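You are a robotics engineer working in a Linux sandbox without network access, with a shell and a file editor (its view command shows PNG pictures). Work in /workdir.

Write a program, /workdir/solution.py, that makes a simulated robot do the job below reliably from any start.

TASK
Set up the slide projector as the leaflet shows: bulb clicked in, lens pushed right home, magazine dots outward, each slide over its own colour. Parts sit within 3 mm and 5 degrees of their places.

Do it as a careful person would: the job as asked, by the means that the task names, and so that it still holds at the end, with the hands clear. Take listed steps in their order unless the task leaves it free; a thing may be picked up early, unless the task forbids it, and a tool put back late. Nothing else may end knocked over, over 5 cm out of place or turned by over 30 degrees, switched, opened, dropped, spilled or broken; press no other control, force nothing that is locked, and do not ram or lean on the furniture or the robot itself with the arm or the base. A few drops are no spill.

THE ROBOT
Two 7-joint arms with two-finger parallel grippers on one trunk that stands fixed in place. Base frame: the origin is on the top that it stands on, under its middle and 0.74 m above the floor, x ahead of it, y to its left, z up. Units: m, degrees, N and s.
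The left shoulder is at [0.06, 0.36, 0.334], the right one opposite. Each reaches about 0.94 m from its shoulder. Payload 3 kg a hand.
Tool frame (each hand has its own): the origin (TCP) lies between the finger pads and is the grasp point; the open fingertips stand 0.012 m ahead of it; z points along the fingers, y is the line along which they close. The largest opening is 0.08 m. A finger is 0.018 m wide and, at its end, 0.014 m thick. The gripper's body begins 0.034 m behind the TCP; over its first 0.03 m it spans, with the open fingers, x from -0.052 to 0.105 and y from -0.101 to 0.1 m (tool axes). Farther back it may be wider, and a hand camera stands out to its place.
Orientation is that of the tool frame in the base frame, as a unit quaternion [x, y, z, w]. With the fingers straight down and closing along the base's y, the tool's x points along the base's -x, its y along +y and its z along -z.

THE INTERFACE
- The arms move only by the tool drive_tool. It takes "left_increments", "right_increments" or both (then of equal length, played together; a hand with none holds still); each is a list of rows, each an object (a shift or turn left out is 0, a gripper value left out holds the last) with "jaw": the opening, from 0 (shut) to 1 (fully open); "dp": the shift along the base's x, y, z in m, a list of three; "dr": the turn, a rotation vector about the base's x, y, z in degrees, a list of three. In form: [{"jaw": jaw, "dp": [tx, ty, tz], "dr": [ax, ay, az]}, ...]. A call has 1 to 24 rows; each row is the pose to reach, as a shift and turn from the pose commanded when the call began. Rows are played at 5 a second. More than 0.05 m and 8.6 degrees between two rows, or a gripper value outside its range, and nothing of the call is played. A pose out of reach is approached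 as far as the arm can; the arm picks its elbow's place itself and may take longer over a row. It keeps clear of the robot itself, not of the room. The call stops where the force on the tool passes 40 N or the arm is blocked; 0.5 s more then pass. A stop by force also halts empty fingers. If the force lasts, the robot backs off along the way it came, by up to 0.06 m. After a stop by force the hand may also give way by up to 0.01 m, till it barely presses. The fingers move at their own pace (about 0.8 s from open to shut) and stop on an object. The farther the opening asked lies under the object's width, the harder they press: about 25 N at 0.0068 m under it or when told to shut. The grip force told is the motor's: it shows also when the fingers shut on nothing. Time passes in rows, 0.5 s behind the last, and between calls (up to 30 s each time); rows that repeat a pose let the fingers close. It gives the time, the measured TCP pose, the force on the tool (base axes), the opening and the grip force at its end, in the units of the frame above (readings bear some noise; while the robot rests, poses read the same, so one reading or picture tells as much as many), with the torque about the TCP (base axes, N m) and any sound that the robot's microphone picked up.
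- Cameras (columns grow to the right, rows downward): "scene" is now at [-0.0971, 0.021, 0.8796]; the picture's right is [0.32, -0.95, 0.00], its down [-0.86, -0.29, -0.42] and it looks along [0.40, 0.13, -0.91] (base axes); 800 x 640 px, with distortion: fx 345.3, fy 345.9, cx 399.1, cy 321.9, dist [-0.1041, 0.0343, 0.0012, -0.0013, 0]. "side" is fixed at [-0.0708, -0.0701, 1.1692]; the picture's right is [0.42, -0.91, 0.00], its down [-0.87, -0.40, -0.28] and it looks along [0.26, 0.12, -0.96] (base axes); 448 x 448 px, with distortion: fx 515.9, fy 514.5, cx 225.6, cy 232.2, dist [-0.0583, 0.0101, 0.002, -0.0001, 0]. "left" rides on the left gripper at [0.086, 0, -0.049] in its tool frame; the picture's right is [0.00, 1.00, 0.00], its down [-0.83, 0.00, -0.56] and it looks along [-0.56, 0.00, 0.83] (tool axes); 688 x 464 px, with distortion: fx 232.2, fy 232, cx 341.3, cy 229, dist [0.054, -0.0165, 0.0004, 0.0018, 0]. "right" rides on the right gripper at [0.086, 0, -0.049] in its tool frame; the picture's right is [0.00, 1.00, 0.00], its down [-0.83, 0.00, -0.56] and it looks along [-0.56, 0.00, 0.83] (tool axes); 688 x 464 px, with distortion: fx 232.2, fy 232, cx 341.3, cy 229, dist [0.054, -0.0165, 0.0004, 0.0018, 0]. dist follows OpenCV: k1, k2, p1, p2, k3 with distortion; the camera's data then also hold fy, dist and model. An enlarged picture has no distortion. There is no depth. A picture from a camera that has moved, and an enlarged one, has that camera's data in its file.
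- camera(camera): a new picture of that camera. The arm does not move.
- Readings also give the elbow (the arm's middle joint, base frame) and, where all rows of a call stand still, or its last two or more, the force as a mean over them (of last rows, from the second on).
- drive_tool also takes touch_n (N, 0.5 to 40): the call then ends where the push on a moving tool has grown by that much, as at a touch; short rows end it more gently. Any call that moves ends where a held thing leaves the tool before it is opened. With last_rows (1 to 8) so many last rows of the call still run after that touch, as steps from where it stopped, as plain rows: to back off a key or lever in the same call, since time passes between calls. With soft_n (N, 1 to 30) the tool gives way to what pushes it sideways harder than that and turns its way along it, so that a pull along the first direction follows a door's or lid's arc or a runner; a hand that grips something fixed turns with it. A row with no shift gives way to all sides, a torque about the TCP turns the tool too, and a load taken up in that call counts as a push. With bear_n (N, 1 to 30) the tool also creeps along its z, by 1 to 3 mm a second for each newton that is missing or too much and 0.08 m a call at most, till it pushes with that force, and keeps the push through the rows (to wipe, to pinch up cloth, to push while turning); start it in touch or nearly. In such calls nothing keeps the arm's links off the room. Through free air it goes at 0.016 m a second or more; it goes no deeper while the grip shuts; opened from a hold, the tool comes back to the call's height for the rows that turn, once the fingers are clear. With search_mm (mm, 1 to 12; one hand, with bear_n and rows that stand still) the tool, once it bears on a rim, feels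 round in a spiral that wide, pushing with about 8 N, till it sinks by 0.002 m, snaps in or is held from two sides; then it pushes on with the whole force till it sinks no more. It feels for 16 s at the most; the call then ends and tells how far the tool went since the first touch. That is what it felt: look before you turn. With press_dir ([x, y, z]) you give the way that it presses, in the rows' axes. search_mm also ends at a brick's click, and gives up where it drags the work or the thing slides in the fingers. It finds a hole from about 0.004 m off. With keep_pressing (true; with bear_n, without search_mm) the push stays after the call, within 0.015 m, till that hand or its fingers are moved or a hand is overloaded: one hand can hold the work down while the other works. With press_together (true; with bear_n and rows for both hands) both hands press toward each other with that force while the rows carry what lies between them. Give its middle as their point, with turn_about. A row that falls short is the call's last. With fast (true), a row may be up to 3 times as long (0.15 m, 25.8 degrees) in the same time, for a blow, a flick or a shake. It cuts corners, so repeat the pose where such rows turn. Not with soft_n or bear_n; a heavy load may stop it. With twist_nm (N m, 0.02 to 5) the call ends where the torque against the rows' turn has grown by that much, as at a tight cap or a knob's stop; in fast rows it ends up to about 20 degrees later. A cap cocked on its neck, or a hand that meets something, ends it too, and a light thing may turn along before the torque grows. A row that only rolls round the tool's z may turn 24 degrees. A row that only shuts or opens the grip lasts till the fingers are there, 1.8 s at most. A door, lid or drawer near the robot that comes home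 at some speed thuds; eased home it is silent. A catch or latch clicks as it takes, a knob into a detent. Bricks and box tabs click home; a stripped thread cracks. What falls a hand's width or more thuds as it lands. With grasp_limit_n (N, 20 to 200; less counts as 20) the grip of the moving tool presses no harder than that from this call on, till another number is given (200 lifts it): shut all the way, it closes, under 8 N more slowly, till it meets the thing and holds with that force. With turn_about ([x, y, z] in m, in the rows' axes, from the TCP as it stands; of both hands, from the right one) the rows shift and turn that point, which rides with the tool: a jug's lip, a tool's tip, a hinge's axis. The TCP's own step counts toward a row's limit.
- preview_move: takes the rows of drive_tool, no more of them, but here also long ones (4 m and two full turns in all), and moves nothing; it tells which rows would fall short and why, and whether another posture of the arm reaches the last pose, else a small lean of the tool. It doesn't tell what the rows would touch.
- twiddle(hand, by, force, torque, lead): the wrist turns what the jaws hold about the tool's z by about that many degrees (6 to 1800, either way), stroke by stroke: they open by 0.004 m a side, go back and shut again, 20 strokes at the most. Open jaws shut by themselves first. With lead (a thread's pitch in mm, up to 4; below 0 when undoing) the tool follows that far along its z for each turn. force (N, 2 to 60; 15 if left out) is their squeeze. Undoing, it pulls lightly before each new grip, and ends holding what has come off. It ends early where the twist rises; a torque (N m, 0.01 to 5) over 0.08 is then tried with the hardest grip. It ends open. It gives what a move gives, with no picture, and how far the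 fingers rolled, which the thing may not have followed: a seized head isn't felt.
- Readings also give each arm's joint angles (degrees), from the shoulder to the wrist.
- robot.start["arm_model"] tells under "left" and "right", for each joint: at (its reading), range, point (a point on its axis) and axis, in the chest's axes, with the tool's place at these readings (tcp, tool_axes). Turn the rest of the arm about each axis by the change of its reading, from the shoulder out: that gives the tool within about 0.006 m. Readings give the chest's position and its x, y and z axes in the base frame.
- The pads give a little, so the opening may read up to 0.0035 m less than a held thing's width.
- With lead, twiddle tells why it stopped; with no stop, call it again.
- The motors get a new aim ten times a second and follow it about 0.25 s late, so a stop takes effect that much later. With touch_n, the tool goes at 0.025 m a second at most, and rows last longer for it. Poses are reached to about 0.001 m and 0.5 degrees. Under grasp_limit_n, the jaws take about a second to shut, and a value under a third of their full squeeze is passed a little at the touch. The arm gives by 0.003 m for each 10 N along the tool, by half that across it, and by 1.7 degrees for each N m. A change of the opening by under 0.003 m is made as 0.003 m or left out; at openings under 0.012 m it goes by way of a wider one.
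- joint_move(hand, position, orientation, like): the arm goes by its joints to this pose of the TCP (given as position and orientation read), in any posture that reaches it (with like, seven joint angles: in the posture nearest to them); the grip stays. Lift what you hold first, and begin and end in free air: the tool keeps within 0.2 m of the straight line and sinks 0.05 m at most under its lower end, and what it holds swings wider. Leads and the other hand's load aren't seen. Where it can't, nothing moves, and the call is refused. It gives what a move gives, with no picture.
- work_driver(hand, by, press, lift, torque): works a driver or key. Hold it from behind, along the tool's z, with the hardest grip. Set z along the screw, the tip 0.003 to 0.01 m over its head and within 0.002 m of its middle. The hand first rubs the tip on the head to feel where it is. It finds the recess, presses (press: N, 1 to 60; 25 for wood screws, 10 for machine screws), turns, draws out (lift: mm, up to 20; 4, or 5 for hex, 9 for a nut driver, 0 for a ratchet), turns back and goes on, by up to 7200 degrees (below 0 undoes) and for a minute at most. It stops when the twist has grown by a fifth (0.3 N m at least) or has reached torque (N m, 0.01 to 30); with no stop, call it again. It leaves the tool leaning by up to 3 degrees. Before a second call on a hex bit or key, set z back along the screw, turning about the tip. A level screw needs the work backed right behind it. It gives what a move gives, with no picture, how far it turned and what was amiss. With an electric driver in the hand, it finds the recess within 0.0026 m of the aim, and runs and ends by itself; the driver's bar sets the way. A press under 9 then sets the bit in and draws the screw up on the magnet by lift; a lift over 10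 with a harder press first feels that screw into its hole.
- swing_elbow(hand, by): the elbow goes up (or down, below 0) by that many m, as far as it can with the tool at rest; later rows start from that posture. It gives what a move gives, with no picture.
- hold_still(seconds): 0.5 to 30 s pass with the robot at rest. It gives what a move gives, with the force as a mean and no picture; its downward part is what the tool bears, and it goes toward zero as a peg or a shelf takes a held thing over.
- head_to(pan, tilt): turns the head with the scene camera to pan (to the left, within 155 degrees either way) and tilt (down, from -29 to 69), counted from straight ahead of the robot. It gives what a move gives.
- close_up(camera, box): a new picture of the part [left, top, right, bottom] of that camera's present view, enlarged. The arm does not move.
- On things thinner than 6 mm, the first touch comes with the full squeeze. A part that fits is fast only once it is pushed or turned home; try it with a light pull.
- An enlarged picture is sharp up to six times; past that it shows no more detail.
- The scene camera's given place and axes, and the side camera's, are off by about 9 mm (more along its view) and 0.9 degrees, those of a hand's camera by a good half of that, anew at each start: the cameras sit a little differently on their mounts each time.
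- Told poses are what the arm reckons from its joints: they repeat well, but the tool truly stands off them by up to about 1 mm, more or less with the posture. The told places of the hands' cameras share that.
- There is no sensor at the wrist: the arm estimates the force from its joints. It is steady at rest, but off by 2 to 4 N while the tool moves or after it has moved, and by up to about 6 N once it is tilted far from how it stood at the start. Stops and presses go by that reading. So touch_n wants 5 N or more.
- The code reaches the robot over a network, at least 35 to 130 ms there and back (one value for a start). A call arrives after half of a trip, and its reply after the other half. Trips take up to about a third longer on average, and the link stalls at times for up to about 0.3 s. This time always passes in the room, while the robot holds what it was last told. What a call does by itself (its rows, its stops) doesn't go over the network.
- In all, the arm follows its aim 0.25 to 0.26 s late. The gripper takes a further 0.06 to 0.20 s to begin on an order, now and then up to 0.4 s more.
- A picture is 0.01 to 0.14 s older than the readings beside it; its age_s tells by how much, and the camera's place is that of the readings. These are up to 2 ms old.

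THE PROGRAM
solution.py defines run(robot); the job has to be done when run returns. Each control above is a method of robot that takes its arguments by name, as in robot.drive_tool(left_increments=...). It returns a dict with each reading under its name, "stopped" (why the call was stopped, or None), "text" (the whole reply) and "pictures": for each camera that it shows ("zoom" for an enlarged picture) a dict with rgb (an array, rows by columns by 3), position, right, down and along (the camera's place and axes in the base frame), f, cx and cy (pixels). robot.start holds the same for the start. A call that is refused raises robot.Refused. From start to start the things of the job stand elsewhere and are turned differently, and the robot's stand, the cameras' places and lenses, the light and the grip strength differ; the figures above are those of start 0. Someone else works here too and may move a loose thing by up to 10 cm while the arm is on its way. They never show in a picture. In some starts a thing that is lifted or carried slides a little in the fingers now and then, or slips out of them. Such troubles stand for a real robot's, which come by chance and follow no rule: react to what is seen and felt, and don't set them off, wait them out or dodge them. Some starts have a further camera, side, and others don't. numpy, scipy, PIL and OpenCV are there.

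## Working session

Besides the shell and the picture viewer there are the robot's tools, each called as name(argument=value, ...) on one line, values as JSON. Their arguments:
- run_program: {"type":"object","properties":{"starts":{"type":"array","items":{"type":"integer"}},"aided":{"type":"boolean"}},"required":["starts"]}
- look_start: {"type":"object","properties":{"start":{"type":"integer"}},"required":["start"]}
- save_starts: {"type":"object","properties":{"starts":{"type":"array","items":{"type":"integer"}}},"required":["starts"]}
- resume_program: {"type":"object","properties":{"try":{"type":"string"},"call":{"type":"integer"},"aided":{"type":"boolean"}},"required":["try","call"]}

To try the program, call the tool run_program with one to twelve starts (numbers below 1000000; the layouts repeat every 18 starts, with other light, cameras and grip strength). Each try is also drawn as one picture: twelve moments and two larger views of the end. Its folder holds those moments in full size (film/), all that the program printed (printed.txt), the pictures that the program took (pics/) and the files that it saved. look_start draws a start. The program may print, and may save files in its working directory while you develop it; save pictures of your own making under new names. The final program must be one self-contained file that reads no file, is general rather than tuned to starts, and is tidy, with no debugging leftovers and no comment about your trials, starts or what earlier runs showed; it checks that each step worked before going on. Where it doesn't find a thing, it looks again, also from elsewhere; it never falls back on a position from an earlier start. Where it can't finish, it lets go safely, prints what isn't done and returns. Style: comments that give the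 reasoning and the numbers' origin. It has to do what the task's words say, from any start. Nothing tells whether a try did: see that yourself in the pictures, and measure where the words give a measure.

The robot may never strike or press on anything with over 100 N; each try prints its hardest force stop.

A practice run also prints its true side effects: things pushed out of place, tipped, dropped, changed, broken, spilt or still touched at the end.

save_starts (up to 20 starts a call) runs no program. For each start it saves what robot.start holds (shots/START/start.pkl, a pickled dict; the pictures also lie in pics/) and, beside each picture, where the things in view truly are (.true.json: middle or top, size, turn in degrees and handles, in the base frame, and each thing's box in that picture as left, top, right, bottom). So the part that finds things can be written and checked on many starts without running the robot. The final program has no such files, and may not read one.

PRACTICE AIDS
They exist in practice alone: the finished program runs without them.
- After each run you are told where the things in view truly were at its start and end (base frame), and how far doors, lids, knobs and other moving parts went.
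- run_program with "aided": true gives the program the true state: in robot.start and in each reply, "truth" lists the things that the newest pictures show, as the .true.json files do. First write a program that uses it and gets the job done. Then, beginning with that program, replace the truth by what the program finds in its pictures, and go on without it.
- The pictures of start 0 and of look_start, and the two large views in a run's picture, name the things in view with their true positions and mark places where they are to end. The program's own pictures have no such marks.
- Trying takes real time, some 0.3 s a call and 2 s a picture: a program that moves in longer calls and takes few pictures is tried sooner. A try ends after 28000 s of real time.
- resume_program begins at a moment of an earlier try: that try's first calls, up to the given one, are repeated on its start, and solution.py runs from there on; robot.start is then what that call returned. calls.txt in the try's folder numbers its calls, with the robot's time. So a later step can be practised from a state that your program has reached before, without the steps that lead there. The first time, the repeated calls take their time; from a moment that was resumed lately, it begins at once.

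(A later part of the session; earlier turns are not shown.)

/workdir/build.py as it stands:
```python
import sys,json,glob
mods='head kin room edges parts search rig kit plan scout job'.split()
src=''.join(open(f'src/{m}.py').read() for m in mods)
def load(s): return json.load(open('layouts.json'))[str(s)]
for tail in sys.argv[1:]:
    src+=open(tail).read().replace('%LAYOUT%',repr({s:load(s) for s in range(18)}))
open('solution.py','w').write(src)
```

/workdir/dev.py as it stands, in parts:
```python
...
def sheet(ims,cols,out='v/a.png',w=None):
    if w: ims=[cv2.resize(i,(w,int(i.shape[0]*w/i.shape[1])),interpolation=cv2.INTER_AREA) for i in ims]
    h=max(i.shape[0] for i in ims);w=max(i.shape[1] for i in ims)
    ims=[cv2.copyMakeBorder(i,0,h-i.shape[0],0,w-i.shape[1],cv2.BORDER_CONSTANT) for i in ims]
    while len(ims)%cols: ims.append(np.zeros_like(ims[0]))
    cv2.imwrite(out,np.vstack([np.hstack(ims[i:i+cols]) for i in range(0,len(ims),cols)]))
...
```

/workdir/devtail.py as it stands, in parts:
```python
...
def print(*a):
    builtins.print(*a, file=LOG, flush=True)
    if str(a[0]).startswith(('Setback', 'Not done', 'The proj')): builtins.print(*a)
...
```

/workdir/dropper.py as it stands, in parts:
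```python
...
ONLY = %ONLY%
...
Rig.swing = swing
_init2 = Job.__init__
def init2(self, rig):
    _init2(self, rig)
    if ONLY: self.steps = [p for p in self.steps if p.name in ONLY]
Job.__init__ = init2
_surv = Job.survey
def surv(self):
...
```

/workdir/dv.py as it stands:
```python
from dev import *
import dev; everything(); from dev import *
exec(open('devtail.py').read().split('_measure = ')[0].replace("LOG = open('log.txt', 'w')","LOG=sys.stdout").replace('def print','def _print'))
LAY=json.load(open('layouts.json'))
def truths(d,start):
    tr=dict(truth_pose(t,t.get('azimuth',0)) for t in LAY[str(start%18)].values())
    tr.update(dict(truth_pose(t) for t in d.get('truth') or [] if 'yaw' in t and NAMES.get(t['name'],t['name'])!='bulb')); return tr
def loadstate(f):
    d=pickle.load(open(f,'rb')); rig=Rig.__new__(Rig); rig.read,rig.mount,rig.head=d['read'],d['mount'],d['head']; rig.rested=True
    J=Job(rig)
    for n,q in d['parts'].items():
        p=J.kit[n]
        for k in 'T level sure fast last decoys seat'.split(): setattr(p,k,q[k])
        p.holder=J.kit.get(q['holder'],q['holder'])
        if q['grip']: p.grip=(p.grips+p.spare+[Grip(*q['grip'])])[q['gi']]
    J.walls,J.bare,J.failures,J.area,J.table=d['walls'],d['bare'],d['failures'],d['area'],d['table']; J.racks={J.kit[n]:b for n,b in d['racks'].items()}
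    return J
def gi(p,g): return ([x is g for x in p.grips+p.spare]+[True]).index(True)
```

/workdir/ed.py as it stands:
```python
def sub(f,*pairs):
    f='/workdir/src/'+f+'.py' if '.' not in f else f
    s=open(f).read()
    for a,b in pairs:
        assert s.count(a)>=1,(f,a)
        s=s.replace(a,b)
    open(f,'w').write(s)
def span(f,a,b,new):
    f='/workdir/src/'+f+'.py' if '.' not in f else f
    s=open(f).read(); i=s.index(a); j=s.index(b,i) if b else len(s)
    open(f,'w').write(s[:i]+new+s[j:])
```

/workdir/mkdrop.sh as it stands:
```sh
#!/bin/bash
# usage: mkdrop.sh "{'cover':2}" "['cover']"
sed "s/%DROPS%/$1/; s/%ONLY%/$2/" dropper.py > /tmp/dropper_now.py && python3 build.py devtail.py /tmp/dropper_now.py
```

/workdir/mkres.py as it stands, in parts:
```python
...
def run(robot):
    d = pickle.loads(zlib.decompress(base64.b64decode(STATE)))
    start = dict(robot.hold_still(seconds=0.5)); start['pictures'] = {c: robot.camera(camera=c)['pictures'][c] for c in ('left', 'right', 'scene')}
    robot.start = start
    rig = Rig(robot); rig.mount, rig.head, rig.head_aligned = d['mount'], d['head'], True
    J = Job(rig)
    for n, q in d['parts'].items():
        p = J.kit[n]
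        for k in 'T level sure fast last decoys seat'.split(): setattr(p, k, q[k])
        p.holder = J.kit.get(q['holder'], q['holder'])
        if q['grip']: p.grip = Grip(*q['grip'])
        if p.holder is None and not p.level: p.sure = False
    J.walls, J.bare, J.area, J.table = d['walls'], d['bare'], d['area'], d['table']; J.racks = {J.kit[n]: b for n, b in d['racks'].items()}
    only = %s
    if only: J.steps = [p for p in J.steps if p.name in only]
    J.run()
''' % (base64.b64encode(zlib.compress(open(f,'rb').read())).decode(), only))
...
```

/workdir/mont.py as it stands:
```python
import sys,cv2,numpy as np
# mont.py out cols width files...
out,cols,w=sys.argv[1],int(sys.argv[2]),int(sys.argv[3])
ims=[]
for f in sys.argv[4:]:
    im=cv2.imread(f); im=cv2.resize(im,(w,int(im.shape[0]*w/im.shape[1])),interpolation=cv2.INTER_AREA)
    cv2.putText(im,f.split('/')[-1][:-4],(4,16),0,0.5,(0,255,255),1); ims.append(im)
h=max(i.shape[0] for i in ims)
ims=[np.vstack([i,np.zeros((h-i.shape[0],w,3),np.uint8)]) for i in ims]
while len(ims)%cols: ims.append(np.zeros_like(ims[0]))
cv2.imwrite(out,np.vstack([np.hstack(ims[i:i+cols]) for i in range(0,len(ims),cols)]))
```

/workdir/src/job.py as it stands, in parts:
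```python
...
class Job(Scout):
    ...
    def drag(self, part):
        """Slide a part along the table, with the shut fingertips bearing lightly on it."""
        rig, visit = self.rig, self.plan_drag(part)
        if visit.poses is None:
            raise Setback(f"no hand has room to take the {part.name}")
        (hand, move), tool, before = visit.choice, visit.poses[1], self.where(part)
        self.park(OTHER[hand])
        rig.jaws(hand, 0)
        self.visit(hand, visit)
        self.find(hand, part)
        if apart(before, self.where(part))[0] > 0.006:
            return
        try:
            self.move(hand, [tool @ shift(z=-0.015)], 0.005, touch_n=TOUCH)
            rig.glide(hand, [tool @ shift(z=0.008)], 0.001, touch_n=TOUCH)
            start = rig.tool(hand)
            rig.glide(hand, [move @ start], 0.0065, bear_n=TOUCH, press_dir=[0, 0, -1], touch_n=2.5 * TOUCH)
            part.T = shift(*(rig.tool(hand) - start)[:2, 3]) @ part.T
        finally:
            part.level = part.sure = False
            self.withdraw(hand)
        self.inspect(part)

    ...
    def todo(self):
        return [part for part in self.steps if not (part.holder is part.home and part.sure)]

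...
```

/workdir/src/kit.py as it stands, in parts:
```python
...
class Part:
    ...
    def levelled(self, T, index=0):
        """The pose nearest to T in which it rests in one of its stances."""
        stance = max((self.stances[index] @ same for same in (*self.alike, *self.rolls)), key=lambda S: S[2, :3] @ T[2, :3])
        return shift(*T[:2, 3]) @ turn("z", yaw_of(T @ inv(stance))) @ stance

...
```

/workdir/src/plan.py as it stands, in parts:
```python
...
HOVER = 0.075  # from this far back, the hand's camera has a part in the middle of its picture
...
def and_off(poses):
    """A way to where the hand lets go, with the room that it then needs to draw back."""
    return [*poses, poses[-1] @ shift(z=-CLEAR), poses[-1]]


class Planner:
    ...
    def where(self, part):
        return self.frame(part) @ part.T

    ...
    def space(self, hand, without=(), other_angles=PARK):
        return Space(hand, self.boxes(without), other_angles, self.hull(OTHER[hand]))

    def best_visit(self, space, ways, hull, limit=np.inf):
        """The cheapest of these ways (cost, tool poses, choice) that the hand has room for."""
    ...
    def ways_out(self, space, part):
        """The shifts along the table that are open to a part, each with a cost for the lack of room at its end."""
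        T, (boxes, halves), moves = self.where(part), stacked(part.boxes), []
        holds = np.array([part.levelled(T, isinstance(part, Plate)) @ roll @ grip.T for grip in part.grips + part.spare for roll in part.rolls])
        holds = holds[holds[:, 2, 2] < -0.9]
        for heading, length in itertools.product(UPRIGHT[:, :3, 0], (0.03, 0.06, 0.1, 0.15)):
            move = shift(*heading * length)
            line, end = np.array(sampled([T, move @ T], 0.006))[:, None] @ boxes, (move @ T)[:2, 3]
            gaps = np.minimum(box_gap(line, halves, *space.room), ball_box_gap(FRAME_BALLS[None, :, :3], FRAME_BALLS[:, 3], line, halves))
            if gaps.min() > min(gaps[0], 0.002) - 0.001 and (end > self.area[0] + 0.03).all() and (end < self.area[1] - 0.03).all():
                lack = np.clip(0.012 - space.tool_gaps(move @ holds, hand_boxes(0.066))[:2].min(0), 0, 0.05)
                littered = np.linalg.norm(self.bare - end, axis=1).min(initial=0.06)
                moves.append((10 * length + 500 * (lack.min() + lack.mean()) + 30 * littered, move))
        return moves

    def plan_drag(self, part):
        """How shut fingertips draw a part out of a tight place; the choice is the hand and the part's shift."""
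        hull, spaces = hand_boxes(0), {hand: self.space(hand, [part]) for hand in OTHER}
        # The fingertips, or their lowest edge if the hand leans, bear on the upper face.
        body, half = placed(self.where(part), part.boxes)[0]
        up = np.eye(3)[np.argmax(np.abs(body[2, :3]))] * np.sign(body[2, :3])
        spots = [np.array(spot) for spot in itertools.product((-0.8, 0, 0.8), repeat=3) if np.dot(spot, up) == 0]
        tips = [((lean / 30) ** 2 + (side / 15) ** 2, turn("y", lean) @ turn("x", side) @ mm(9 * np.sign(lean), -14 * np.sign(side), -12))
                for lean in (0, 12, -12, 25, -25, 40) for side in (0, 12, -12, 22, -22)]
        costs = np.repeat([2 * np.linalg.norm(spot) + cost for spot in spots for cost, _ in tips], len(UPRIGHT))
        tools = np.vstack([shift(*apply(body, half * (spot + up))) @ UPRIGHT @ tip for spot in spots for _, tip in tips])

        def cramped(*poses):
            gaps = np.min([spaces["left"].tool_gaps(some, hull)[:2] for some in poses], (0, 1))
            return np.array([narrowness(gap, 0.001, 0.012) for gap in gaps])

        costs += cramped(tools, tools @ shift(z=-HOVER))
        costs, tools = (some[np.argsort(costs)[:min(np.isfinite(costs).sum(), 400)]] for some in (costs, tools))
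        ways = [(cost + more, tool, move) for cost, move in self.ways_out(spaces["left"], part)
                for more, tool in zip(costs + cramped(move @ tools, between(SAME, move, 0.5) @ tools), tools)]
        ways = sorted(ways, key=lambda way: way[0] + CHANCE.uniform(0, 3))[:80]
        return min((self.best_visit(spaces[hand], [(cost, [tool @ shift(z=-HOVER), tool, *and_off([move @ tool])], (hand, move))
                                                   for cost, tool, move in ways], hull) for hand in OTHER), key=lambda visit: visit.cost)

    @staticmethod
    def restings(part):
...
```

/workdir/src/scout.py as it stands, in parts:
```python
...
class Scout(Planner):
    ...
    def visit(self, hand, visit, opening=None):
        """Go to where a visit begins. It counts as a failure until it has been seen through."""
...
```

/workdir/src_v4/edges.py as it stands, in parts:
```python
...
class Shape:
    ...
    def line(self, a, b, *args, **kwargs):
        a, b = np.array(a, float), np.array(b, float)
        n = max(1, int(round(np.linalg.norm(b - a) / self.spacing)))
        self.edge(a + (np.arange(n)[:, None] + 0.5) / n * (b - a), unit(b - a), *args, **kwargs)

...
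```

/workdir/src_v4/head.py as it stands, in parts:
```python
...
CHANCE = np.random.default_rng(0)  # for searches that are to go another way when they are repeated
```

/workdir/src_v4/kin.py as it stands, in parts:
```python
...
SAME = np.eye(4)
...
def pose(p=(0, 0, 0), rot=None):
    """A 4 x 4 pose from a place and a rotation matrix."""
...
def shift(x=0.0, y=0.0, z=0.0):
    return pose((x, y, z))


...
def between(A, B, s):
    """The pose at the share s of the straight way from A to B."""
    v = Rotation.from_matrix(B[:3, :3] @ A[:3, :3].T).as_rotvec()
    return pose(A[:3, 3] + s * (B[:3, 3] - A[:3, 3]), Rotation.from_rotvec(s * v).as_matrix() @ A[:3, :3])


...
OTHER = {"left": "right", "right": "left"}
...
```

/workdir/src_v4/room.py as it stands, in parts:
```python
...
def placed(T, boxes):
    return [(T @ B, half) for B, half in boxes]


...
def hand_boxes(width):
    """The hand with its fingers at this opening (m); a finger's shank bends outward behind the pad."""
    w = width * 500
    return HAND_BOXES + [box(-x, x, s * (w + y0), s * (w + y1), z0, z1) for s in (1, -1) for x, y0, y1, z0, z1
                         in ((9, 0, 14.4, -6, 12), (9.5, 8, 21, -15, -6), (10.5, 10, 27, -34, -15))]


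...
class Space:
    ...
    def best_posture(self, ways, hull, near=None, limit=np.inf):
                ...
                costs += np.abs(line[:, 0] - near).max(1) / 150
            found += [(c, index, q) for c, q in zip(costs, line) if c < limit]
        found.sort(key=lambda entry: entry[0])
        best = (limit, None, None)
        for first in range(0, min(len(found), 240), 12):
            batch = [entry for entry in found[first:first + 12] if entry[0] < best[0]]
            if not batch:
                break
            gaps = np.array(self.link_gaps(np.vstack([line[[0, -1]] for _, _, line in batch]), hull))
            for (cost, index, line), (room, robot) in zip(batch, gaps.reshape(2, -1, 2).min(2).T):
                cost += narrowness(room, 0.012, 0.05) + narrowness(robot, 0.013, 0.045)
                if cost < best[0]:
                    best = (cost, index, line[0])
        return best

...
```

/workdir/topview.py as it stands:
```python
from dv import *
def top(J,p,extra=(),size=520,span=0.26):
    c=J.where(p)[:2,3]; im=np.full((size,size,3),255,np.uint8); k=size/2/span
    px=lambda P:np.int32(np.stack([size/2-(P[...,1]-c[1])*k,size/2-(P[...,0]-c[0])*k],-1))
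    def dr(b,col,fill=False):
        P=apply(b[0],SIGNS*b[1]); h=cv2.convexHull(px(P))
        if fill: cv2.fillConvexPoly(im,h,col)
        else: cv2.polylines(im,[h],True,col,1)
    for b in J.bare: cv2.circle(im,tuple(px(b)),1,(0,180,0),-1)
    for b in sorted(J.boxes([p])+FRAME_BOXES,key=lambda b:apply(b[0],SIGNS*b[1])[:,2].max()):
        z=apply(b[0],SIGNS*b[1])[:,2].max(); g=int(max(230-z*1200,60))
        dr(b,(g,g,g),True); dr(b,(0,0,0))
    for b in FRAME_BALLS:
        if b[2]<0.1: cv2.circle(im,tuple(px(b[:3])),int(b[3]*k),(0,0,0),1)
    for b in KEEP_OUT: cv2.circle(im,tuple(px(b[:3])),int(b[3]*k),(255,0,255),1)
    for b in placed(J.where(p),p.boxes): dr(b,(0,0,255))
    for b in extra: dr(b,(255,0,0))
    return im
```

View /workdir/runs/049_start243/film.png

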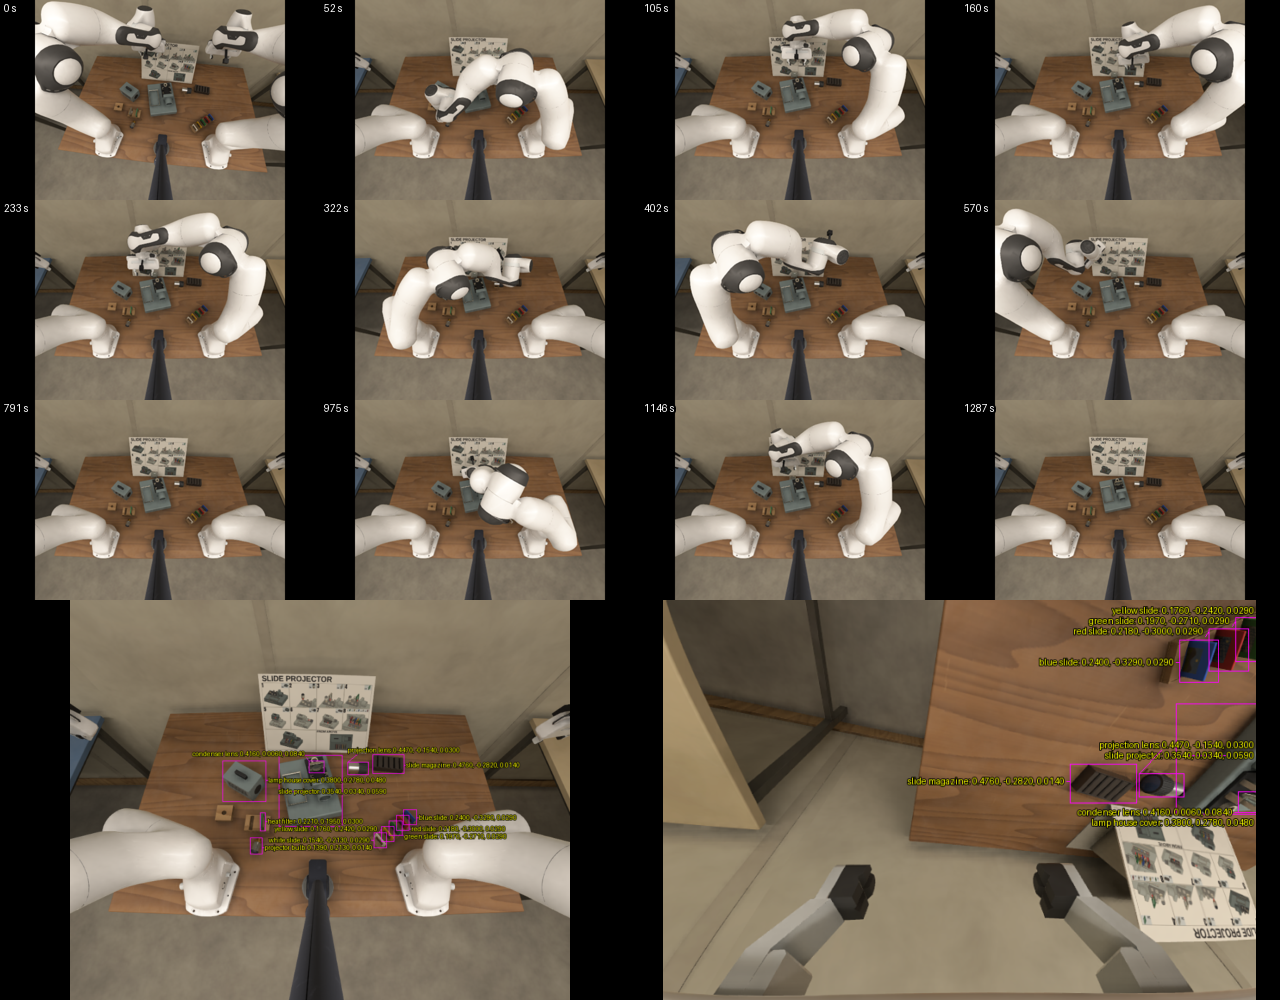

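```bash
cd /workdir && python3 - <<'E'
from ed import *
sub('room',('''np.vstack([line[[0, -1]] for _, _, line in batch]), hull))''','''np.vstack([line for _, _, line in batch]), hull))'''),
('gaps.reshape(2, -1, 2).min(2).T','gaps.reshape(2, len(batch), -1).min(2).T'))
sub('plan',('(0.03, 0.06, 0.1, 0.15)','(0.03, 0.06, 0.09, 0.12)'),
('''        ways = [(cost + more, tool, move) for cost, move in self.ways_out(spaces["left"], part)
                for more, tool in zip(costs + cramped(move @ tools, between(SAME, move, 0.5) @ tools), tools)]
        ways = sorted(ways, key=lambda way: way[0] + CHANCE.uniform(0, 3))[:80]
        return min((self.best_visit(spaces[hand], [(cost, [tool @ shift(z=-HOVER), tool, *and_off([move @ tool])], (hand, move))
                                                   for cost, tool, move in ways], hull) for hand in OTHER), key=lambda visit: visit.cost)
''','''        ways = [(cost + more, tool, move) for cost, move in self.ways_out(spaces["left"], part)
                for more, tool in zip(costs + cramped(move @ tools, between(SAME, move, 0.5) @ tools), tools)]
        # Neighbours in this list are much alike, so chance mixes them.
        ways = [(cost, [tool @ shift(z=-HOVER), tool, *and_off([between(tool, move @ tool, 0.5), move @ tool])], move)
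                for cost, tool, move in sorted(ways, key=lambda way: way[0] + CHANCE.uniform(0, 3))[:80]]
        return min(((hand, self.best_visit(spaces[hand], ways, hull)) for hand in OTHER), key=lambda entry: entry[1].cost)
'''),('the choice is the hand and the part\'s shift.','(hand, visit). The choice is the part\'s shift.'),('tight place; (hand','tight place: (hand'))
sub('job',('''        rig, visit = self.rig, self.plan_drag(part)
''','''        rig, (hand, visit) = self.rig, self.plan_drag(part)
'''),('''        (hand, move), tool, before = visit.choice, visit.poses[1], self.where(part)
''','''        move, tool, before = visit.choice, visit.poses[1], self.where(part)
'''))
E
grep -n "def plan_drag" -A2 src/plan.py; ./mkdrop.sh "{'condenser':2,'heat filter':2}" "['condenser','heat filter']"
```

```text
214:    def plan_drag(self, part):
215-        """How shut fingertips draw a part out of a tight place: (hand, visit). The choice is the part's shift."""
216-        hull, spaces = hand_boxes(0), {hand: self.space(hand, [part]) for hand in OTHER}
```

run_program(starts=[250,251,252,253,254,255], aided=true)

```text
start 250: the program ran to its end; ended at 534 s after 243 calls; force stops 0; side effects: none; picture: runs/050_start250/film.png
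truly, at the start (base frame, m): slide projector middle [0.301, 0.177, 0.059], turned -88.0 degrees; condenser lens middle [0.232, 0.393, 0.03], turned -106.0 degrees; heat filter middle [0.22, 0.351, 0.03], turned -106.0 degrees; lamp house cover middle [0.36, 0.434, 0.048], turned 100.0 degrees; projection lens middle [0.403, -0.007, 0.022], turned 100.0 degrees; slide magazine middle [0.302, -0.242, 0.014], turned 69.0 degrees; red slide middle [0.255, -0.097, 0.029], turned -114.0 degrees; white slide middle [0.3, 0.001, 0.029], turned -114.0 degrees; blue slide middle [0.241, -0.13, 0.029], turned -114.0 degrees; yellow slide middle [0.285, -0.032, 0.029], turned -114.0 degrees; green slide middle [0.27, -0.064, 0.029], turned -114.0 degrees; leaflet middle [0.565, 0.153, 0.133], turned -87.0 degrees; lens cradle middle [0.374, -0.077, 0.008], turned -90.0 degrees; lamp block middle [0.21, 0.495, 0.01], turned -90.0 degrees
truly, at the end (base frame, m): slide projector middle [0.301, 0.177, 0.059], turned -88.0 degrees; condenser lens middle [0.295, 0.345, 0.005], turned -13.0 degrees; heat filter middle [0.219, 0.351, 0.03], turned -107.0 degrees; lamp house cover middle [0.36, 0.434, 0.048], turned 100.0 degrees; projection lens middle [0.403, -0.007, 0.022], turned 100.0 degrees; slide magazine middle [0.302, -0.242, 0.014], turned 69.0 degrees; red slide middle [0.255, -0.097, 0.029], turned -114.0 degrees; white slide middle [0.3, 0.001, 0.029], turned -114.0 degrees; blue slide middle [0.241, -0.13, 0.029], turned -114.0 degrees; yellow slide middle [0.285, -0.032, 0.029], turned -114.0 degrees; green slide middle [0.27, -0.064, 0.029], turned -114.0 degrees; lamp block middle [0.21, 0.495, 0.01], turned -90.0 degrees
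Setback: something is in the way of the fingers at the condenser.
Setback: dropped on purpose.
Setback: the condenser isn't where it was.
Setback: dropped on purpose.
Setback: no hand has room to take the condenser.
Setback: no hand has room to take the condenser.
Setback: no hand has room to take the condenser.
Setback: no hand has room to take the condenser.
Setback: no hand has room to take the condenser.
Setback: no hand has room to take the condenser.
Setback: no hand has room to take the condenser.
Setback: no hand has room to take the condenser.
Not done: condenser, heat filter.

start 251: the program ran to its end; ended at 1322 s after 509 calls; force stops 0; side effects: none; picture: runs/050_start251/film.png
truly, at the start (base frame, m): slide projector middle [0.3, 0.009, 0.059], turned 175.0 degrees; condenser lens middle [0.322, 0.255, 0.03], turned -107.0 degrees; heat filter middle [0.309, 0.213, 0.03], turned -107.0 degrees; lamp house cover middle [0.502, 0.288, 0.048], turned -150.0 degrees; projection lens middle [0.369, -0.178, 0.023], turned -94.0 degrees; slide magazine middle [0.462, -0.397, 0.014], turned 171.0 degrees; red slide middle [0.224, -0.318, 0.029], turned -124.0 degrees; white slide middle [0.285, -0.229, 0.029], turned -124.0 degrees; blue slide middle [0.204, -0.348, 0.029], turned -124.0 degrees; yellow slide middle [0.264, -0.259, 0.029], turned -124.0 degrees; green slide middle [0.244, -0.289, 0.029], turned -124.0 degrees; projector bulb middle [0.079, 0.202, 0.014], turned 110.0 degrees; lens cradle middle [0.425, -0.225, 0.008], turned -90.0 degrees; leaflet middle [0.598, -0.052, 0.133], turned -83.0 degrees; slide rack middle [0.244, -0.289, 0.009], turned -124.0 degrees
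truly, at the end (base frame, m): slide projector middle [0.3, 0.009, 0.059], turned 175.0 degrees; condenser lens middle [0.304, 0.051, 0.061], turned -95.0 degrees; heat filter middle [0.309, 0.213, 0.03], turned -107.0 degrees; lamp house cover middle [0.502, 0.288, 0.048], turned -150.0 degrees; projection lens middle [0.369, -0.178, 0.023], turned -94.0 degrees; slide magazine middle [0.462, -0.397, 0.014], turned 171.0 degrees; red slide middle [0.224, -0.318, 0.029], turned -124.0 degrees; white slide middle [0.285, -0.229, 0.029], turned -124.0 degrees; blue slide middle [0.204, -0.348, 0.029], turned -124.0 degrees; yellow slide middle [0.264, -0.259, 0.029], turned -124.0 degrees; green slide middle [0.244, -0.289, 0.029], turned -124.0 degrees; projector bulb middle [0.079, 0.202, 0.014], turned 110.0 degrees
Setback: dropped on purpose.
Setback: dropped on purpose.
Setback: the condenser isn't where it was.
Setback: the condenser isn't where it was.
Setback: the condenser isn't to be seen.
Setback: the condenser isn't where it was.
Setback: the condenser isn't to be seen.
Setback: the condenser isn't to be seen.
Setback: the condenser isn't where it was.
Setback: the condenser isn't where it was.
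Setback: the condenser isn't where it was.
Setback: the condenser isn't where it was.
Not done: condenser, heat filter.

start 252: the program ran to its end; ended at 352 s after 73 calls; force stops 0; side effects: none; picture: runs/050_start252/film.png
truly, at the start (base frame, m): slide projector middle [0.215, 0.152, 0.059], turned -6.0 degrees; condenser lens middle [0.21, 0.4, 0.03], turned -82.0 degrees; heat filter middle [0.216, 0.356, 0.03], turned -82.0 degrees; lamp house cover middle [0.343, 0.424, 0.048], turned -12.0 degrees; projection lens middle [0.347, -0.053, 0.028], turned -145.0 degrees; slide magazine middle [0.382, -0.212, 0.014], turned 105.0 degrees; red slide middle [0.189, -0.155, 0.029], turned -62.0 degrees; white slide middle [0.138, -0.06, 0.029], turned -62.0 degrees; blue slide middle [0.206, -0.187, 0.029], turned -62.0 degrees; yellow slide middle [0.155, -0.092, 0.029], turned -62.0 degrees; green slide middle [0.172, -0.124, 0.029], turned -62.0 degrees; projector bulb middle [0.315, 0.535, 0.014], turned 85.0 degrees; glass rack middle [0.213, 0.378, 0.01], turned -82.0 degrees; lamp block middle [0.21, 0.495, 0.01], turned -90.0 degrees; leaflet middle [0.595, 0.054, 0.133], turned -89.0 degrees
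truly, at the end (base frame, m): slide projector middle [0.215, 0.152, 0.059], turned -6.0 degrees; condenser lens middle [0.21, 0.4, 0.03], turned -82.0 degrees; heat filter middle [0.216, 0.356, 0.03], turned -82.0 degrees; lamp house cover middle [0.343, 0.424, 0.048], turned -12.0 degrees; projection lens middle [0.347, -0.053, 0.028], turned -145.0 degrees; slide magazine middle [0.382, -0.212, 0.014], turned 105.0 degrees; red slide middle [0.189, -0.155, 0.029], turned -62.0 degrees; white slide middle [0.138, -0.06, 0.029], turned -62.0 degrees; blue slide middle [0.206, -0.187, 0.029], turned -62.0 degrees; yellow slide middle [0.155, -0.092, 0.029], turned -62.0 degrees; green slide middle [0.172, -0.124, 0.029], turned -62.0 degrees; projector bulb middle [0.315, 0.535, 0.014], turned 85.0 degrees; lamp block middle [0.21, 0.495, 0.01], turned -90.0 degrees
Setback: no hand has room to take the condenser.
Setback: no hand has room to take the condenser.
Setback: no hand has room to take the condenser.
Setback: no hand has room to take the condenser.
Setback: no hand has room to take the condenser.
Setback: no hand has room to take the condenser.
Setback: no hand has room to take the condenser.
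Setback: no hand has room to take the condenser.
Setback: no hand has room to take the condenser.
Setback: no hand has room to take the condenser.
Setback: no hand has room to take the condenser.
Setback: no hand has room to take the condenser.
Not done: condenser, heat filter.

start 253: the program ran to its end; ended at 390 s after 214 calls; force stops 0; side effects: none; picture: runs/050_start253/film.png
truly, at the start (base frame, m): slide projector middle [0.288, 0.007, 0.059], turned -74.0 degrees; condenser lens middle [0.256, 0.244, 0.03], turned -93.0 degrees; heat filter middle [0.254, 0.2, 0.03], turned -93.0 degrees; lamp house cover middle [0.367, 0.328, 0.048], turned -89.0 degrees; projection lens middle [0.357, -0.192, 0.023], turned 94.0 degrees; slide magazine middle [0.385, -0.448, 0.014], turned 116.0 degrees; red slide middle [0.262, -0.343, 0.029], turned -71.0 degrees; white slide middle [0.226, -0.242, 0.029], turned -71.0 degrees; blue slide middle [0.274, -0.377, 0.029], turned -71.0 degrees; yellow slide middle [0.238, -0.276, 0.029], turned -71.0 degrees; green slide middle [0.25, -0.31, 0.029], turned -71.0 degrees; projector bulb middle [0.176, 0.28, 0.014], turned 34.0 degrees; leaflet middle [0.588, -0.028, 0.133], turned -88.0 degrees; lens cradle middle [0.425, -0.225, 0.008], turned -90.0 degrees; slide rack middle [0.25, -0.31, 0.009], turned -71.0 degrees
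truly, at the end (base frame, m): slide projector middle [0.288, 0.007, 0.059], turned -74.0 degrees; condenser lens middle [0.315, 0.07, 0.084], turned -74.0 degrees; heat filter middle [0.324, 0.035, 0.084], turned 106.0 degrees; lamp house cover middle [0.375, 0.331, 0.048], turned -88.0 degrees; projection lens middle [0.357, -0.192, 0.023], turned 94.0 degrees; slide magazine middle [0.385, -0.448, 0.014], turned 116.0 degrees; red slide middle [0.262, -0.343, 0.029], turned -71.0 degrees; white slide middle [0.226, -0.242, 0.029], turned -71.0 degrees; blue slide middle [0.274, -0.377, 0.029], turned -71.0 degrees; yellow slide middle [0.238, -0.276, 0.029], turned -71.0 degrees; green slide middle [0.25, -0.31, 0.029], turned -71.0 degrees; projector bulb middle [0.176, 0.28, 0.014], turned 34.0 degrees
Setback: dropped on purpose.
Setback: dropped on purpose.
The projector is set up.

start 254: the program ran to its end; ended at 524 s after 266 calls; force stops 0; side effects: none; picture: runs/050_start254/film.png
truly, at the start (base frame, m): slide projector middle [0.271, 0.219, 0.059], turned -100.0 degrees; condenser lens middle [0.188, 0.45, 0.03], turned -85.0 degrees; heat filter middle [0.193, 0.406, 0.03], turned -85.0 degrees; lamp house cover middle [0.405, 0.547, 0.048], turned 1.0 degrees; projection lens middle [0.458, 0.084, 0.023], turned 111.0 degrees; slide magazine middle [0.506, -0.188, 0.014], turned 43.0 degrees; red slide middle [0.167, -0.084, 0.029], turned -103.0 degrees; white slide middle [0.192, 0.021, 0.029], turned -103.0 degrees; blue slide middle [0.159, -0.119, 0.029], turned -103.0 degrees; yellow slide middle [0.184, -0.014, 0.029], turned -103.0 degrees; green slide middle [0.175, -0.049, 0.029], turned -103.0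 degrees; projector bulb middle [0.107, 0.464, 0.014], turned -14.0 degrees; leaflet middle [0.648, 0.183, 0.133], turned -90.0 degrees; lens cradle middle [0.425, -0.025, 0.008], turned -90.0 degrees; lamp block middle [0.26, 0.545, 0.01], turned -90.0 degrees; glass rack middle [0.191, 0.428, 0.01], turned -85.0 degrees
truly, at the end (base frame, m): slide projector middle [0.271, 0.219, 0.059], turned -100.0 degrees; condenser lens middle [0.322, 0.265, 0.084], turned -100.0 degrees; heat filter middle [0.315, 0.229, 0.084], turned 81.0 degrees; lamp house cover middle [0.405, 0.547, 0.048], turned 1.0 degrees; projection lens middle [0.458, 0.084, 0.023], turned 111.0 degrees; slide magazine middle [0.506, -0.188, 0.014], turned 43.0 degrees; red slide middle [0.167, -0.084, 0.029], turned -103.0 degrees; white slide middle [0.192, 0.021, 0.029], turned -103.0 degrees; blue slide middle [0.159, -0.119, 0.029], turned -103.0 degrees; yellow slide middle [0.184, -0.014, 0.029], turned -103.0 degrees; green slide middle [0.175, -0.049, 0.029], turned -103.0 degrees; projector bulb middle [0.107, 0.464, 0.014], turned -14.0 degrees; lamp block middle [0.26, 0.545, 0.01], turned -90.0 degrees; glass rack middle [0.191, 0.428, 0.01], turned -85.0 degrees
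Setback: dropped on purpose.
Setback: dropped on purpose.
Setback: dropped on purpose.
The projector is set up.

start 255: the program ran to its end; ended at 1450 s after 596 calls; force stops 0; side effects: none; picture: runs/050_start255/film.png
truly, at the start (base frame, m): slide projector middle [0.331, 0.11, 0.059], turned -107.0 degrees; condenser lens middle [0.188, 0.349, 0.03], turned -57.0 degrees; heat filter middle [0.211, 0.312, 0.03], turned -57.0 degrees; lamp house cover middle [0.44, 0.365, 0.048], turned 116.0 degrees; projection lens middle [0.363, -0.119, 0.028], turned 176.0 degrees; slide magazine middle [0.466, -0.329, 0.014], turned 71.0 degrees; red slide middle [0.209, -0.178, 0.029], turned -120.0 degrees; white slide middle [0.263, -0.084, 0.029], turned -120.0 degrees; blue slide middle [0.191, -0.209, 0.029], turned -120.0 degrees; yellow slide middle [0.245, -0.115, 0.029], turned -120.0 degrees; green slide middle [0.227, -0.147, 0.029], turned -120.0 degrees; projector bulb middle [0.336, 0.467, 0.014], turned -13.0 degrees; leaflet middle [0.641, 0.078, 0.133], turned -94.0 degrees; lamp block middle [0.271, 0.46, 0.01], turned -121.0 degrees
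truly, at the end (base frame, m): slide projector middle [0.331, 0.11, 0.059], turned -107.0 degrees; condenser lens middle [0.388, 0.149, 0.084], turned -107.0 degrees; heat filter middle [0.376, 0.115, 0.084], turned 73.0 degrees; lamp house cover middle [0.44, 0.365, 0.048], turned 116.0 degrees; projection lens middle [0.363, -0.119, 0.028], turned 176.0 degrees; slide magazine middle [0.466, -0.329, 0.014], turned 71.0 degrees; red slide middle [0.209, -0.178, 0.029], turned -120.0 degrees; white slide middle [0.263, -0.084, 0.029], turned -120.0 degrees; blue slide middle [0.191, -0.209, 0.029], turned -120.0 degrees; yellow slide middle [0.245, -0.115, 0.029], turned -120.0 degrees; green slide middle [0.227, -0.147, 0.029], turned -120.0 degrees; projector bulb middle [0.336, 0.467, 0.014], turned -13.0 degrees; lamp block middle [0.271, 0.46, 0.01], turned -121.0 degrees
Setback: dropped on purpose.
Setback: dropped on purpose.
Setback: no hand gets at the heat filter.
Setback: no hand gets at the heat filter.
Setback: no hand gets at the heat filter.
The projector is set up.
```

```bash
cd /workdir && python3 - <<'E'
from ed import *
sub('/workdir/dropper.py',('''_init2 = Job.__init__
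def init2(self, rig):
    _init2(self, rig)
    if ONLY: self.steps = [p for p in self.steps if p.name in ONLY]
Job.__init__ = init2
''','''_todo = Job.todo
Job.todo = lambda self: [p for p in _todo(self) if not ONLY or p.name in ONLY]
'''))
sub('/workdir/mkres.py',("    if only: J.steps = [p for p in J.steps if p.name in only]\n","    if only: J.todo = lambda: [p for p in Job.todo(J) if p.name in only]\n"))
E
grep -v "overview\|survey\|recover\|climb5" runs/050_start255/log.txt | sed -e 's/  */ /g' | cut -c1-150 | awk '/DROP heat/{f=1} f' | grep -v "climb\|unlike" | head -70; grep "tilts" runs/050_start251/log.txt | tail -1;  grep "climb12" runs/050_start251/log.txt | sed -e 's/  */ /g' | awk '{print $1,$4,$6,$8,$(NF-2),$(NF-1),$NF}' | sed -n '8,30p'
```

```text
 DROP heat filter [509. 194. 278.]
 > drive_tool 112.1 heard: thud
Setback: dropped on purpose.
 tilts [('condenser lens', 0, [388, 149, 84]), ('heat filter', 90, [517, 199, 3])]
== install heat filter t 121 real 155
 inspect heat filter t 121 real 155
 f013_heat_filter refine found 0.68 share 1.00 moved [ 0.2 -0.3 -0.1] [0.8 0.3 0. ] vs truth [ 0.3 -1.2 -2.4]
 plan_pick -> heat filter inf None None None
 clear_way heat filter t 138 real 177
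 drag heat filter t 138 real 177
 f016_heat_filter refine found 0.88 share 1.00 moved [-0.1 0.1 0.1] [-0.1 -0.2 0.1] vs truth [-0.2 -0.3 -0.2]
 > drive_tool 179.2 stopped in row 19 (left hand): TOUCH
 ! TRULY MOVED heat filter [-25. 15. 0.] between 179.2 181.0 drive_tool
 > BEAR left [0.4923, 0.2134, 0.0174] [0.1, -0.6, 9.6] 5 [-0.026 0.015 -0. ]
 inspect heat filter t 184 real 239
 f019_heat_filter refine found 0.69 share 1.00 moved [-0.2 0. 0.3] [ 0.8 -1.8 0.7] vs truth [-0.5 -1.3 -1.3]
 plan_pick -> heat filter inf None None None
 clear_way heat filter t 189 real 262
 drag heat filter t 189 real 262
 f021_heat_filter refine found 0.88 share 1.00 moved [0.1 0.6 0.3] [ 0.4 -0.3 0. ] vs truth [-0.3 -0.1 -0.3]
 > drive_tool 224.7 stopped in row 19 (left hand): TOUCH
 ! TRULY MOVED heat filter [ 1. 28. 0.] between 224.7 226.4 drive_tool
 > BEAR left [0.5037, 0.232, 0.019] [-0.7, -1.0, 9.9] 5 [ 0. 0.03 -0. ]
 inspect heat filter t 228 real 311
 f024_heat_filter refine found 0.68 share 1.00 moved [ 0.4 -0.5 -0.6] [ 0.7 0.5 -0.1] vs truth [ 0.4 -2.1 -2.5]
 plan_pick -> heat filter inf None None None
 clear_way heat filter t 233 real 334
 drag heat filter t 233 real 334
 f026_heat_filter refine found 0.83 share 1.00 moved [-0.1 0.3 0.2] [ 0.2 -0. -0. ] vs truth [-0.2 -0.5 -0.4]
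 > drive_tool 267.1 stopped in row 20 (left hand): TOUCH
 ! TRULY MOVED heat filter [ 9. -28. 0.] between 267.1 268.9 drive_tool
 > BEAR left [0.5179, 0.2034, 0.0175] [-1.2, 3.5, 7.7] 5 [ 0.008 -0.029 -0. ]
 inspect heat filter t 271 real 377
 f029_heat_filter refine found 0.89 share 1.00 moved [-0. 0.1 0.2] [-0.2 -0.3 0. ] vs truth [-0.2 -0.6 -0.4]
 plan_pick -> heat filter 23.9 left grip w52 c8.0 visit 5.5 [ 18. 15. 1. 142. -0. 23. -12.]
 f031_heat_filter refine found 0.89 share 1.00 moved [-0. -0. 0.3] [ 0. -0.4 -0. ] vs truth [-0.2 -0.7 -0.2]
 f033_leaflet refine found 0.77 share 0.37 moved [-0.1 3.1 -0.5] [ 0. 0. -0.1] vs truth [ 3.9 1.5 -0.4]
 > drive_tool 298.6 stopped in row 14 (left hand): TOUCH
 grasp -> width 50.9
 f034_heat_filter check_hold found 0.78 share 0.88 moved [-0.8 -0. -0.6] [ 0.2 -0.1 -0.1] vs truth [-0.2 0. 0.8]
 hand_over heat filter grip w52 c0.1 visit 2.9 [ 19. -12. 12. 140. 71. 59. -4.] visit 2.0 [ 20. -20. 1. 141. 62. 68. -89.] t 305 real 425
 DROP heat filter [466. 105. 204.]
Setback: dropped on purpose.
 tilts [('condenser lens', 0, [388, 149, 84]), ('heat filter', 90, [509, 132, 3])]
== install heat filter t 317 real 454
 inspect heat filter t 317 real 454
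 f037_heat_filter refine found 0.79 share 1.00 moved [-0.4 0.3 0.1] [-1.2 -2.3 0.4] vs truth [-0.1 -0.7 -1.1]
 plan_pick -> heat filter inf None None None
 clear_way heat filter t 334 real 478
 drag heat filter t 334 real 478
 f040_heat_filter refine found 0.89 share 1.00 moved [-0.1 0.1 0.2] [-0.2 -0.2 -0. ] vs truth [-0.4 -0.3 -0.2]
 > drive_tool 371.6 stopped in row 20 (left hand): TOUCH
 ! TRULY MOVED heat filter [-7. 28. 0.] between 371.6 373.4 drive_tool
 > BEAR left [0.4761, 0.1674, 0.0212] [0.7, -1.8, 6.7] 5 [-0.008 0.029 -0. ]
 inspect heat filter t 375 real 521
 f044_heat_filter refine found 0.89 share 1.00 moved [-0. 0. 0.] [ 0.1 -0.3 0. ] vs truth [ 0.2 -0.2 -0.4]
 plan_pick -> heat filter inf None None None
 clear_way heat filter t 390 real 541
 drag heat filter t 390 real 541
 f046_heat_filter refine found 0.80 share 1.00 moved [ 0.1 -0.7 0.2] [ 0. -0.3 -0.2] vs truth [ 0.3 -0.8 -0.3]
 > drive_tool 432.0 stopped in row 19 (left hand): TOUCH
 ! TRULY MOVED heat filter [ -6. -29. 0.] between 432.0 433.8 drive_tool
 > BEAR left [0.4895, 0.1349, 0.0189] [-0.2, 2.2, 10.0] 5 [-0.008 -0.029 -0. ]
 inspect heat filter t 436 real 576
 f049_heat_filter refine found 0.89 share 1.00 moved [-0.1 -0. 0.2] [ 0.1 -0.2 -0. ] vs truth [-0.1 0.5 -0. ]
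 plan_pick -> heat filter inf None None None
 clear_way heat filter t 447 real 598
 drag heat filter t 447 real 598
 f051_heat_filter refine found 0.84 share 1.00 moved [-0.2 -1.2 0.3] [ 0.1 -0.1 0. ] vs truth [-0.2 -0.7 -0.1]
 > drive_tool 489.7 stopped in row 19 (left hand): TOUCH
   tilts [('condenser lens', 83, [304, 51, 61]), ('heat filter', 0, [309, 213, 30])]
f015_condenser found share moved 82. 9.4 -11.9]
f017_condenser found share moved 29.2 25.4 -44.1]
f018_condenser found share moved [206.5 100. -31.6]
f019_condenser found share moved [201.9 91.7 -31.7]
f020_condenser found share moved [-17.8 -4.5 34.1]
f021_condenser found share moved [45.4 30.4 -5.1]
f023_condenser found share moved 107.6 -537.5 -34.3]
f024_condenser found share moved 82.1 23.7 -34.9]
f025_condenser found share moved [118.8 -35.5 18.1]
f026_condenser found share moved [283.3 304.1 -54.9]
f027_condenser found share moved [-119.4 -46. -38.7]
f028_condenser found share moved 95.1 -48.7 -24.5]
f029_condenser found share moved [202.4 93.6 -31.5]
f031_condenser found share moved [-24. 620.4 -31.9]
f032_condenser found share moved [-17.8 -4.7 34.3]
f033_condenser found share moved [288.3 305.8 -55.8]
f034_condenser found share moved [-115.4 81.7 -24.5]
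f035_condenser found share moved 58.3 8.8 -30.3]
f036_condenser found share moved [37.5 12.2 8.2]
f037_condenser found share moved [-123.5 -77.7 15.6]
f038_condenser found share moved -67.9 -138.3 -31.6]
f039_condenser found share moved [-126.9 -136.9 -45.6]
f040_condenser found share moved 88. -126.5 -6.9]
```

```bash
cd /workdir && grep "climb2" runs/050_start255/log.txt | sed -e 's/  */ /g' | cut -c1-150 | head -8; cat > t64.py <<'E'
from topview import *
ims=[]
f=sorted(glob.glob(f'runs/050_start255/s*.pkl'))
print(f)
J=loadstate(f[2]); p=J.kit['heat filter']; J.failures=[]
for xy in ((0.517,0.199),(0.509,0.132)):
    p.holder=None; p.T=shift(*xy)@pose(rot=p.levelled(p.T,1)[:3,:3])@shift(); p.T[2,3]=0.0025
    sp=J.space('left',[p])
    print([(round(float(c),1),(m[:2,3]*1000).round().tolist()) for c,m in sorted(J.ways_out(sp,p),key=lambda m:m[0])[:14]])
    h,v=J.plan_drag(p); print(h,v.cost,v.choice[:2,3])
    ims.append(top(J,p,placed(v.poses[1],hand_boxes(0)),span=0.35))
sheet(ims,2)
E
OMP_NUM_THREADS=1 python3 t64.py; python3 mont.py v/b.png 4 400 runs/050_start251/f0{15,17,20,21,25,32,35,36}*.jpg
```

```text
 f014_heat_filter climb2 w0.636 found 0.64 share 1.00 moved [-0.4 1.3 -0.1] [ 0. -0.2 0. ] vs truth [-0.1 0.1 -0.6]
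 f017_heat_filter climb2 w0.868 found 0.87 share 1.00 moved [ 0.1 -0. 0. ] [ 0.1 -0.3 -0. ] vs truth [-0.1 -0.3 -0.5]
 f020_heat_filter climb2 w0.678 found 0.68 share 1.00 moved [ 0.1 0.6 -0.1] [-0. -0.2 -0.6] vs truth [-0.4 -0.7 -0.6]
 f022_heat_filter climb2 w0.868 found 0.87 share 1.00 moved [ 0.1 -0. 0. ] [ 0.1 -0.2 -0. ] vs truth [-0.3 -0.1 -0.5]
 f025_heat_filter climb2 w0.674 found 0.67 share 1.00 moved [-0.5 1.4 -0.1] [-0. -0.2 0.1] vs truth [-0.1 -0.8 -0.6]
 f027_heat_filter climb2 w0.829 found 0.83 share 1.00 moved [ 0. -0. 0.] [ 0.1 -0.2 -0. ] vs truth [-0.2 -0.5 -0.5]
 f030_heat_filter climb2 w0.890 found 0.89 share 1.00 moved [ 0. -0. -0.] [ 0. 0.1 -0. ] vs truth [-0.2 -0.7 -0.5]
 f032_heat_filter climb2 w0.881 found 0.88 share 1.00 moved [ 0.1 -0. 0.1] [ 0.1 -0.2 -0. ] vs truth [-0.1 -0.7 -0.4]
['runs/050_start255/s003.pkl', 'runs/050_start255/s010.pkl', 'runs/050_start255/s034.pkl', 'runs/050_start255/s072.pkl', 'runs/050_start255/s103.pkl', 'runs/050_start255/s136.pkl']
[(17.6, [-21.0, -21.0]), (18.0, [-30.0, 0.0]), (18.1, [-29.0, -8.0]), (18.1, [-26.0, -15.0]), (18.6, [-29.0, 8.0]), (19.8, [-26.0, 15.0]), (21.1, [-15.0, -26.0]), (21.5, [-21.0, 21.0]), (22.6, [-23.0, -87.0]), (23.0, [-31.0, -116.0]), (23.7, [-8.0, -29.0]), (24.7, [-15.0, 26.0]), (25.7, [-0.0, -30.0]), (26.3, [-45.0, -78.0])]
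left 21.4102863298034 [-0.03  0.  ]
[(17.0, [-31.0, -116.0]), (17.9, [-16.0, 58.0]), (20.4, [0.0, 60.0]), (22.1, [-15.0, -26.0]), (22.6, [-21.0, -21.0]), (22.8, [-26.0, -15.0]), (22.8, [-23.0, -87.0]), (22.8, [-30.0, -52.0]), (23.1, [-16.0, -58.0]), (24.0, [-15.0, 26.0]), (24.2, [-23.0, 87.0]), (24.3, [0.0, 90.0]), (24.9, [-8.0, -29.0]), (25.0, [-8.0, 29.0])]
left 22.624016675241673 [-0.016  0.058]
```

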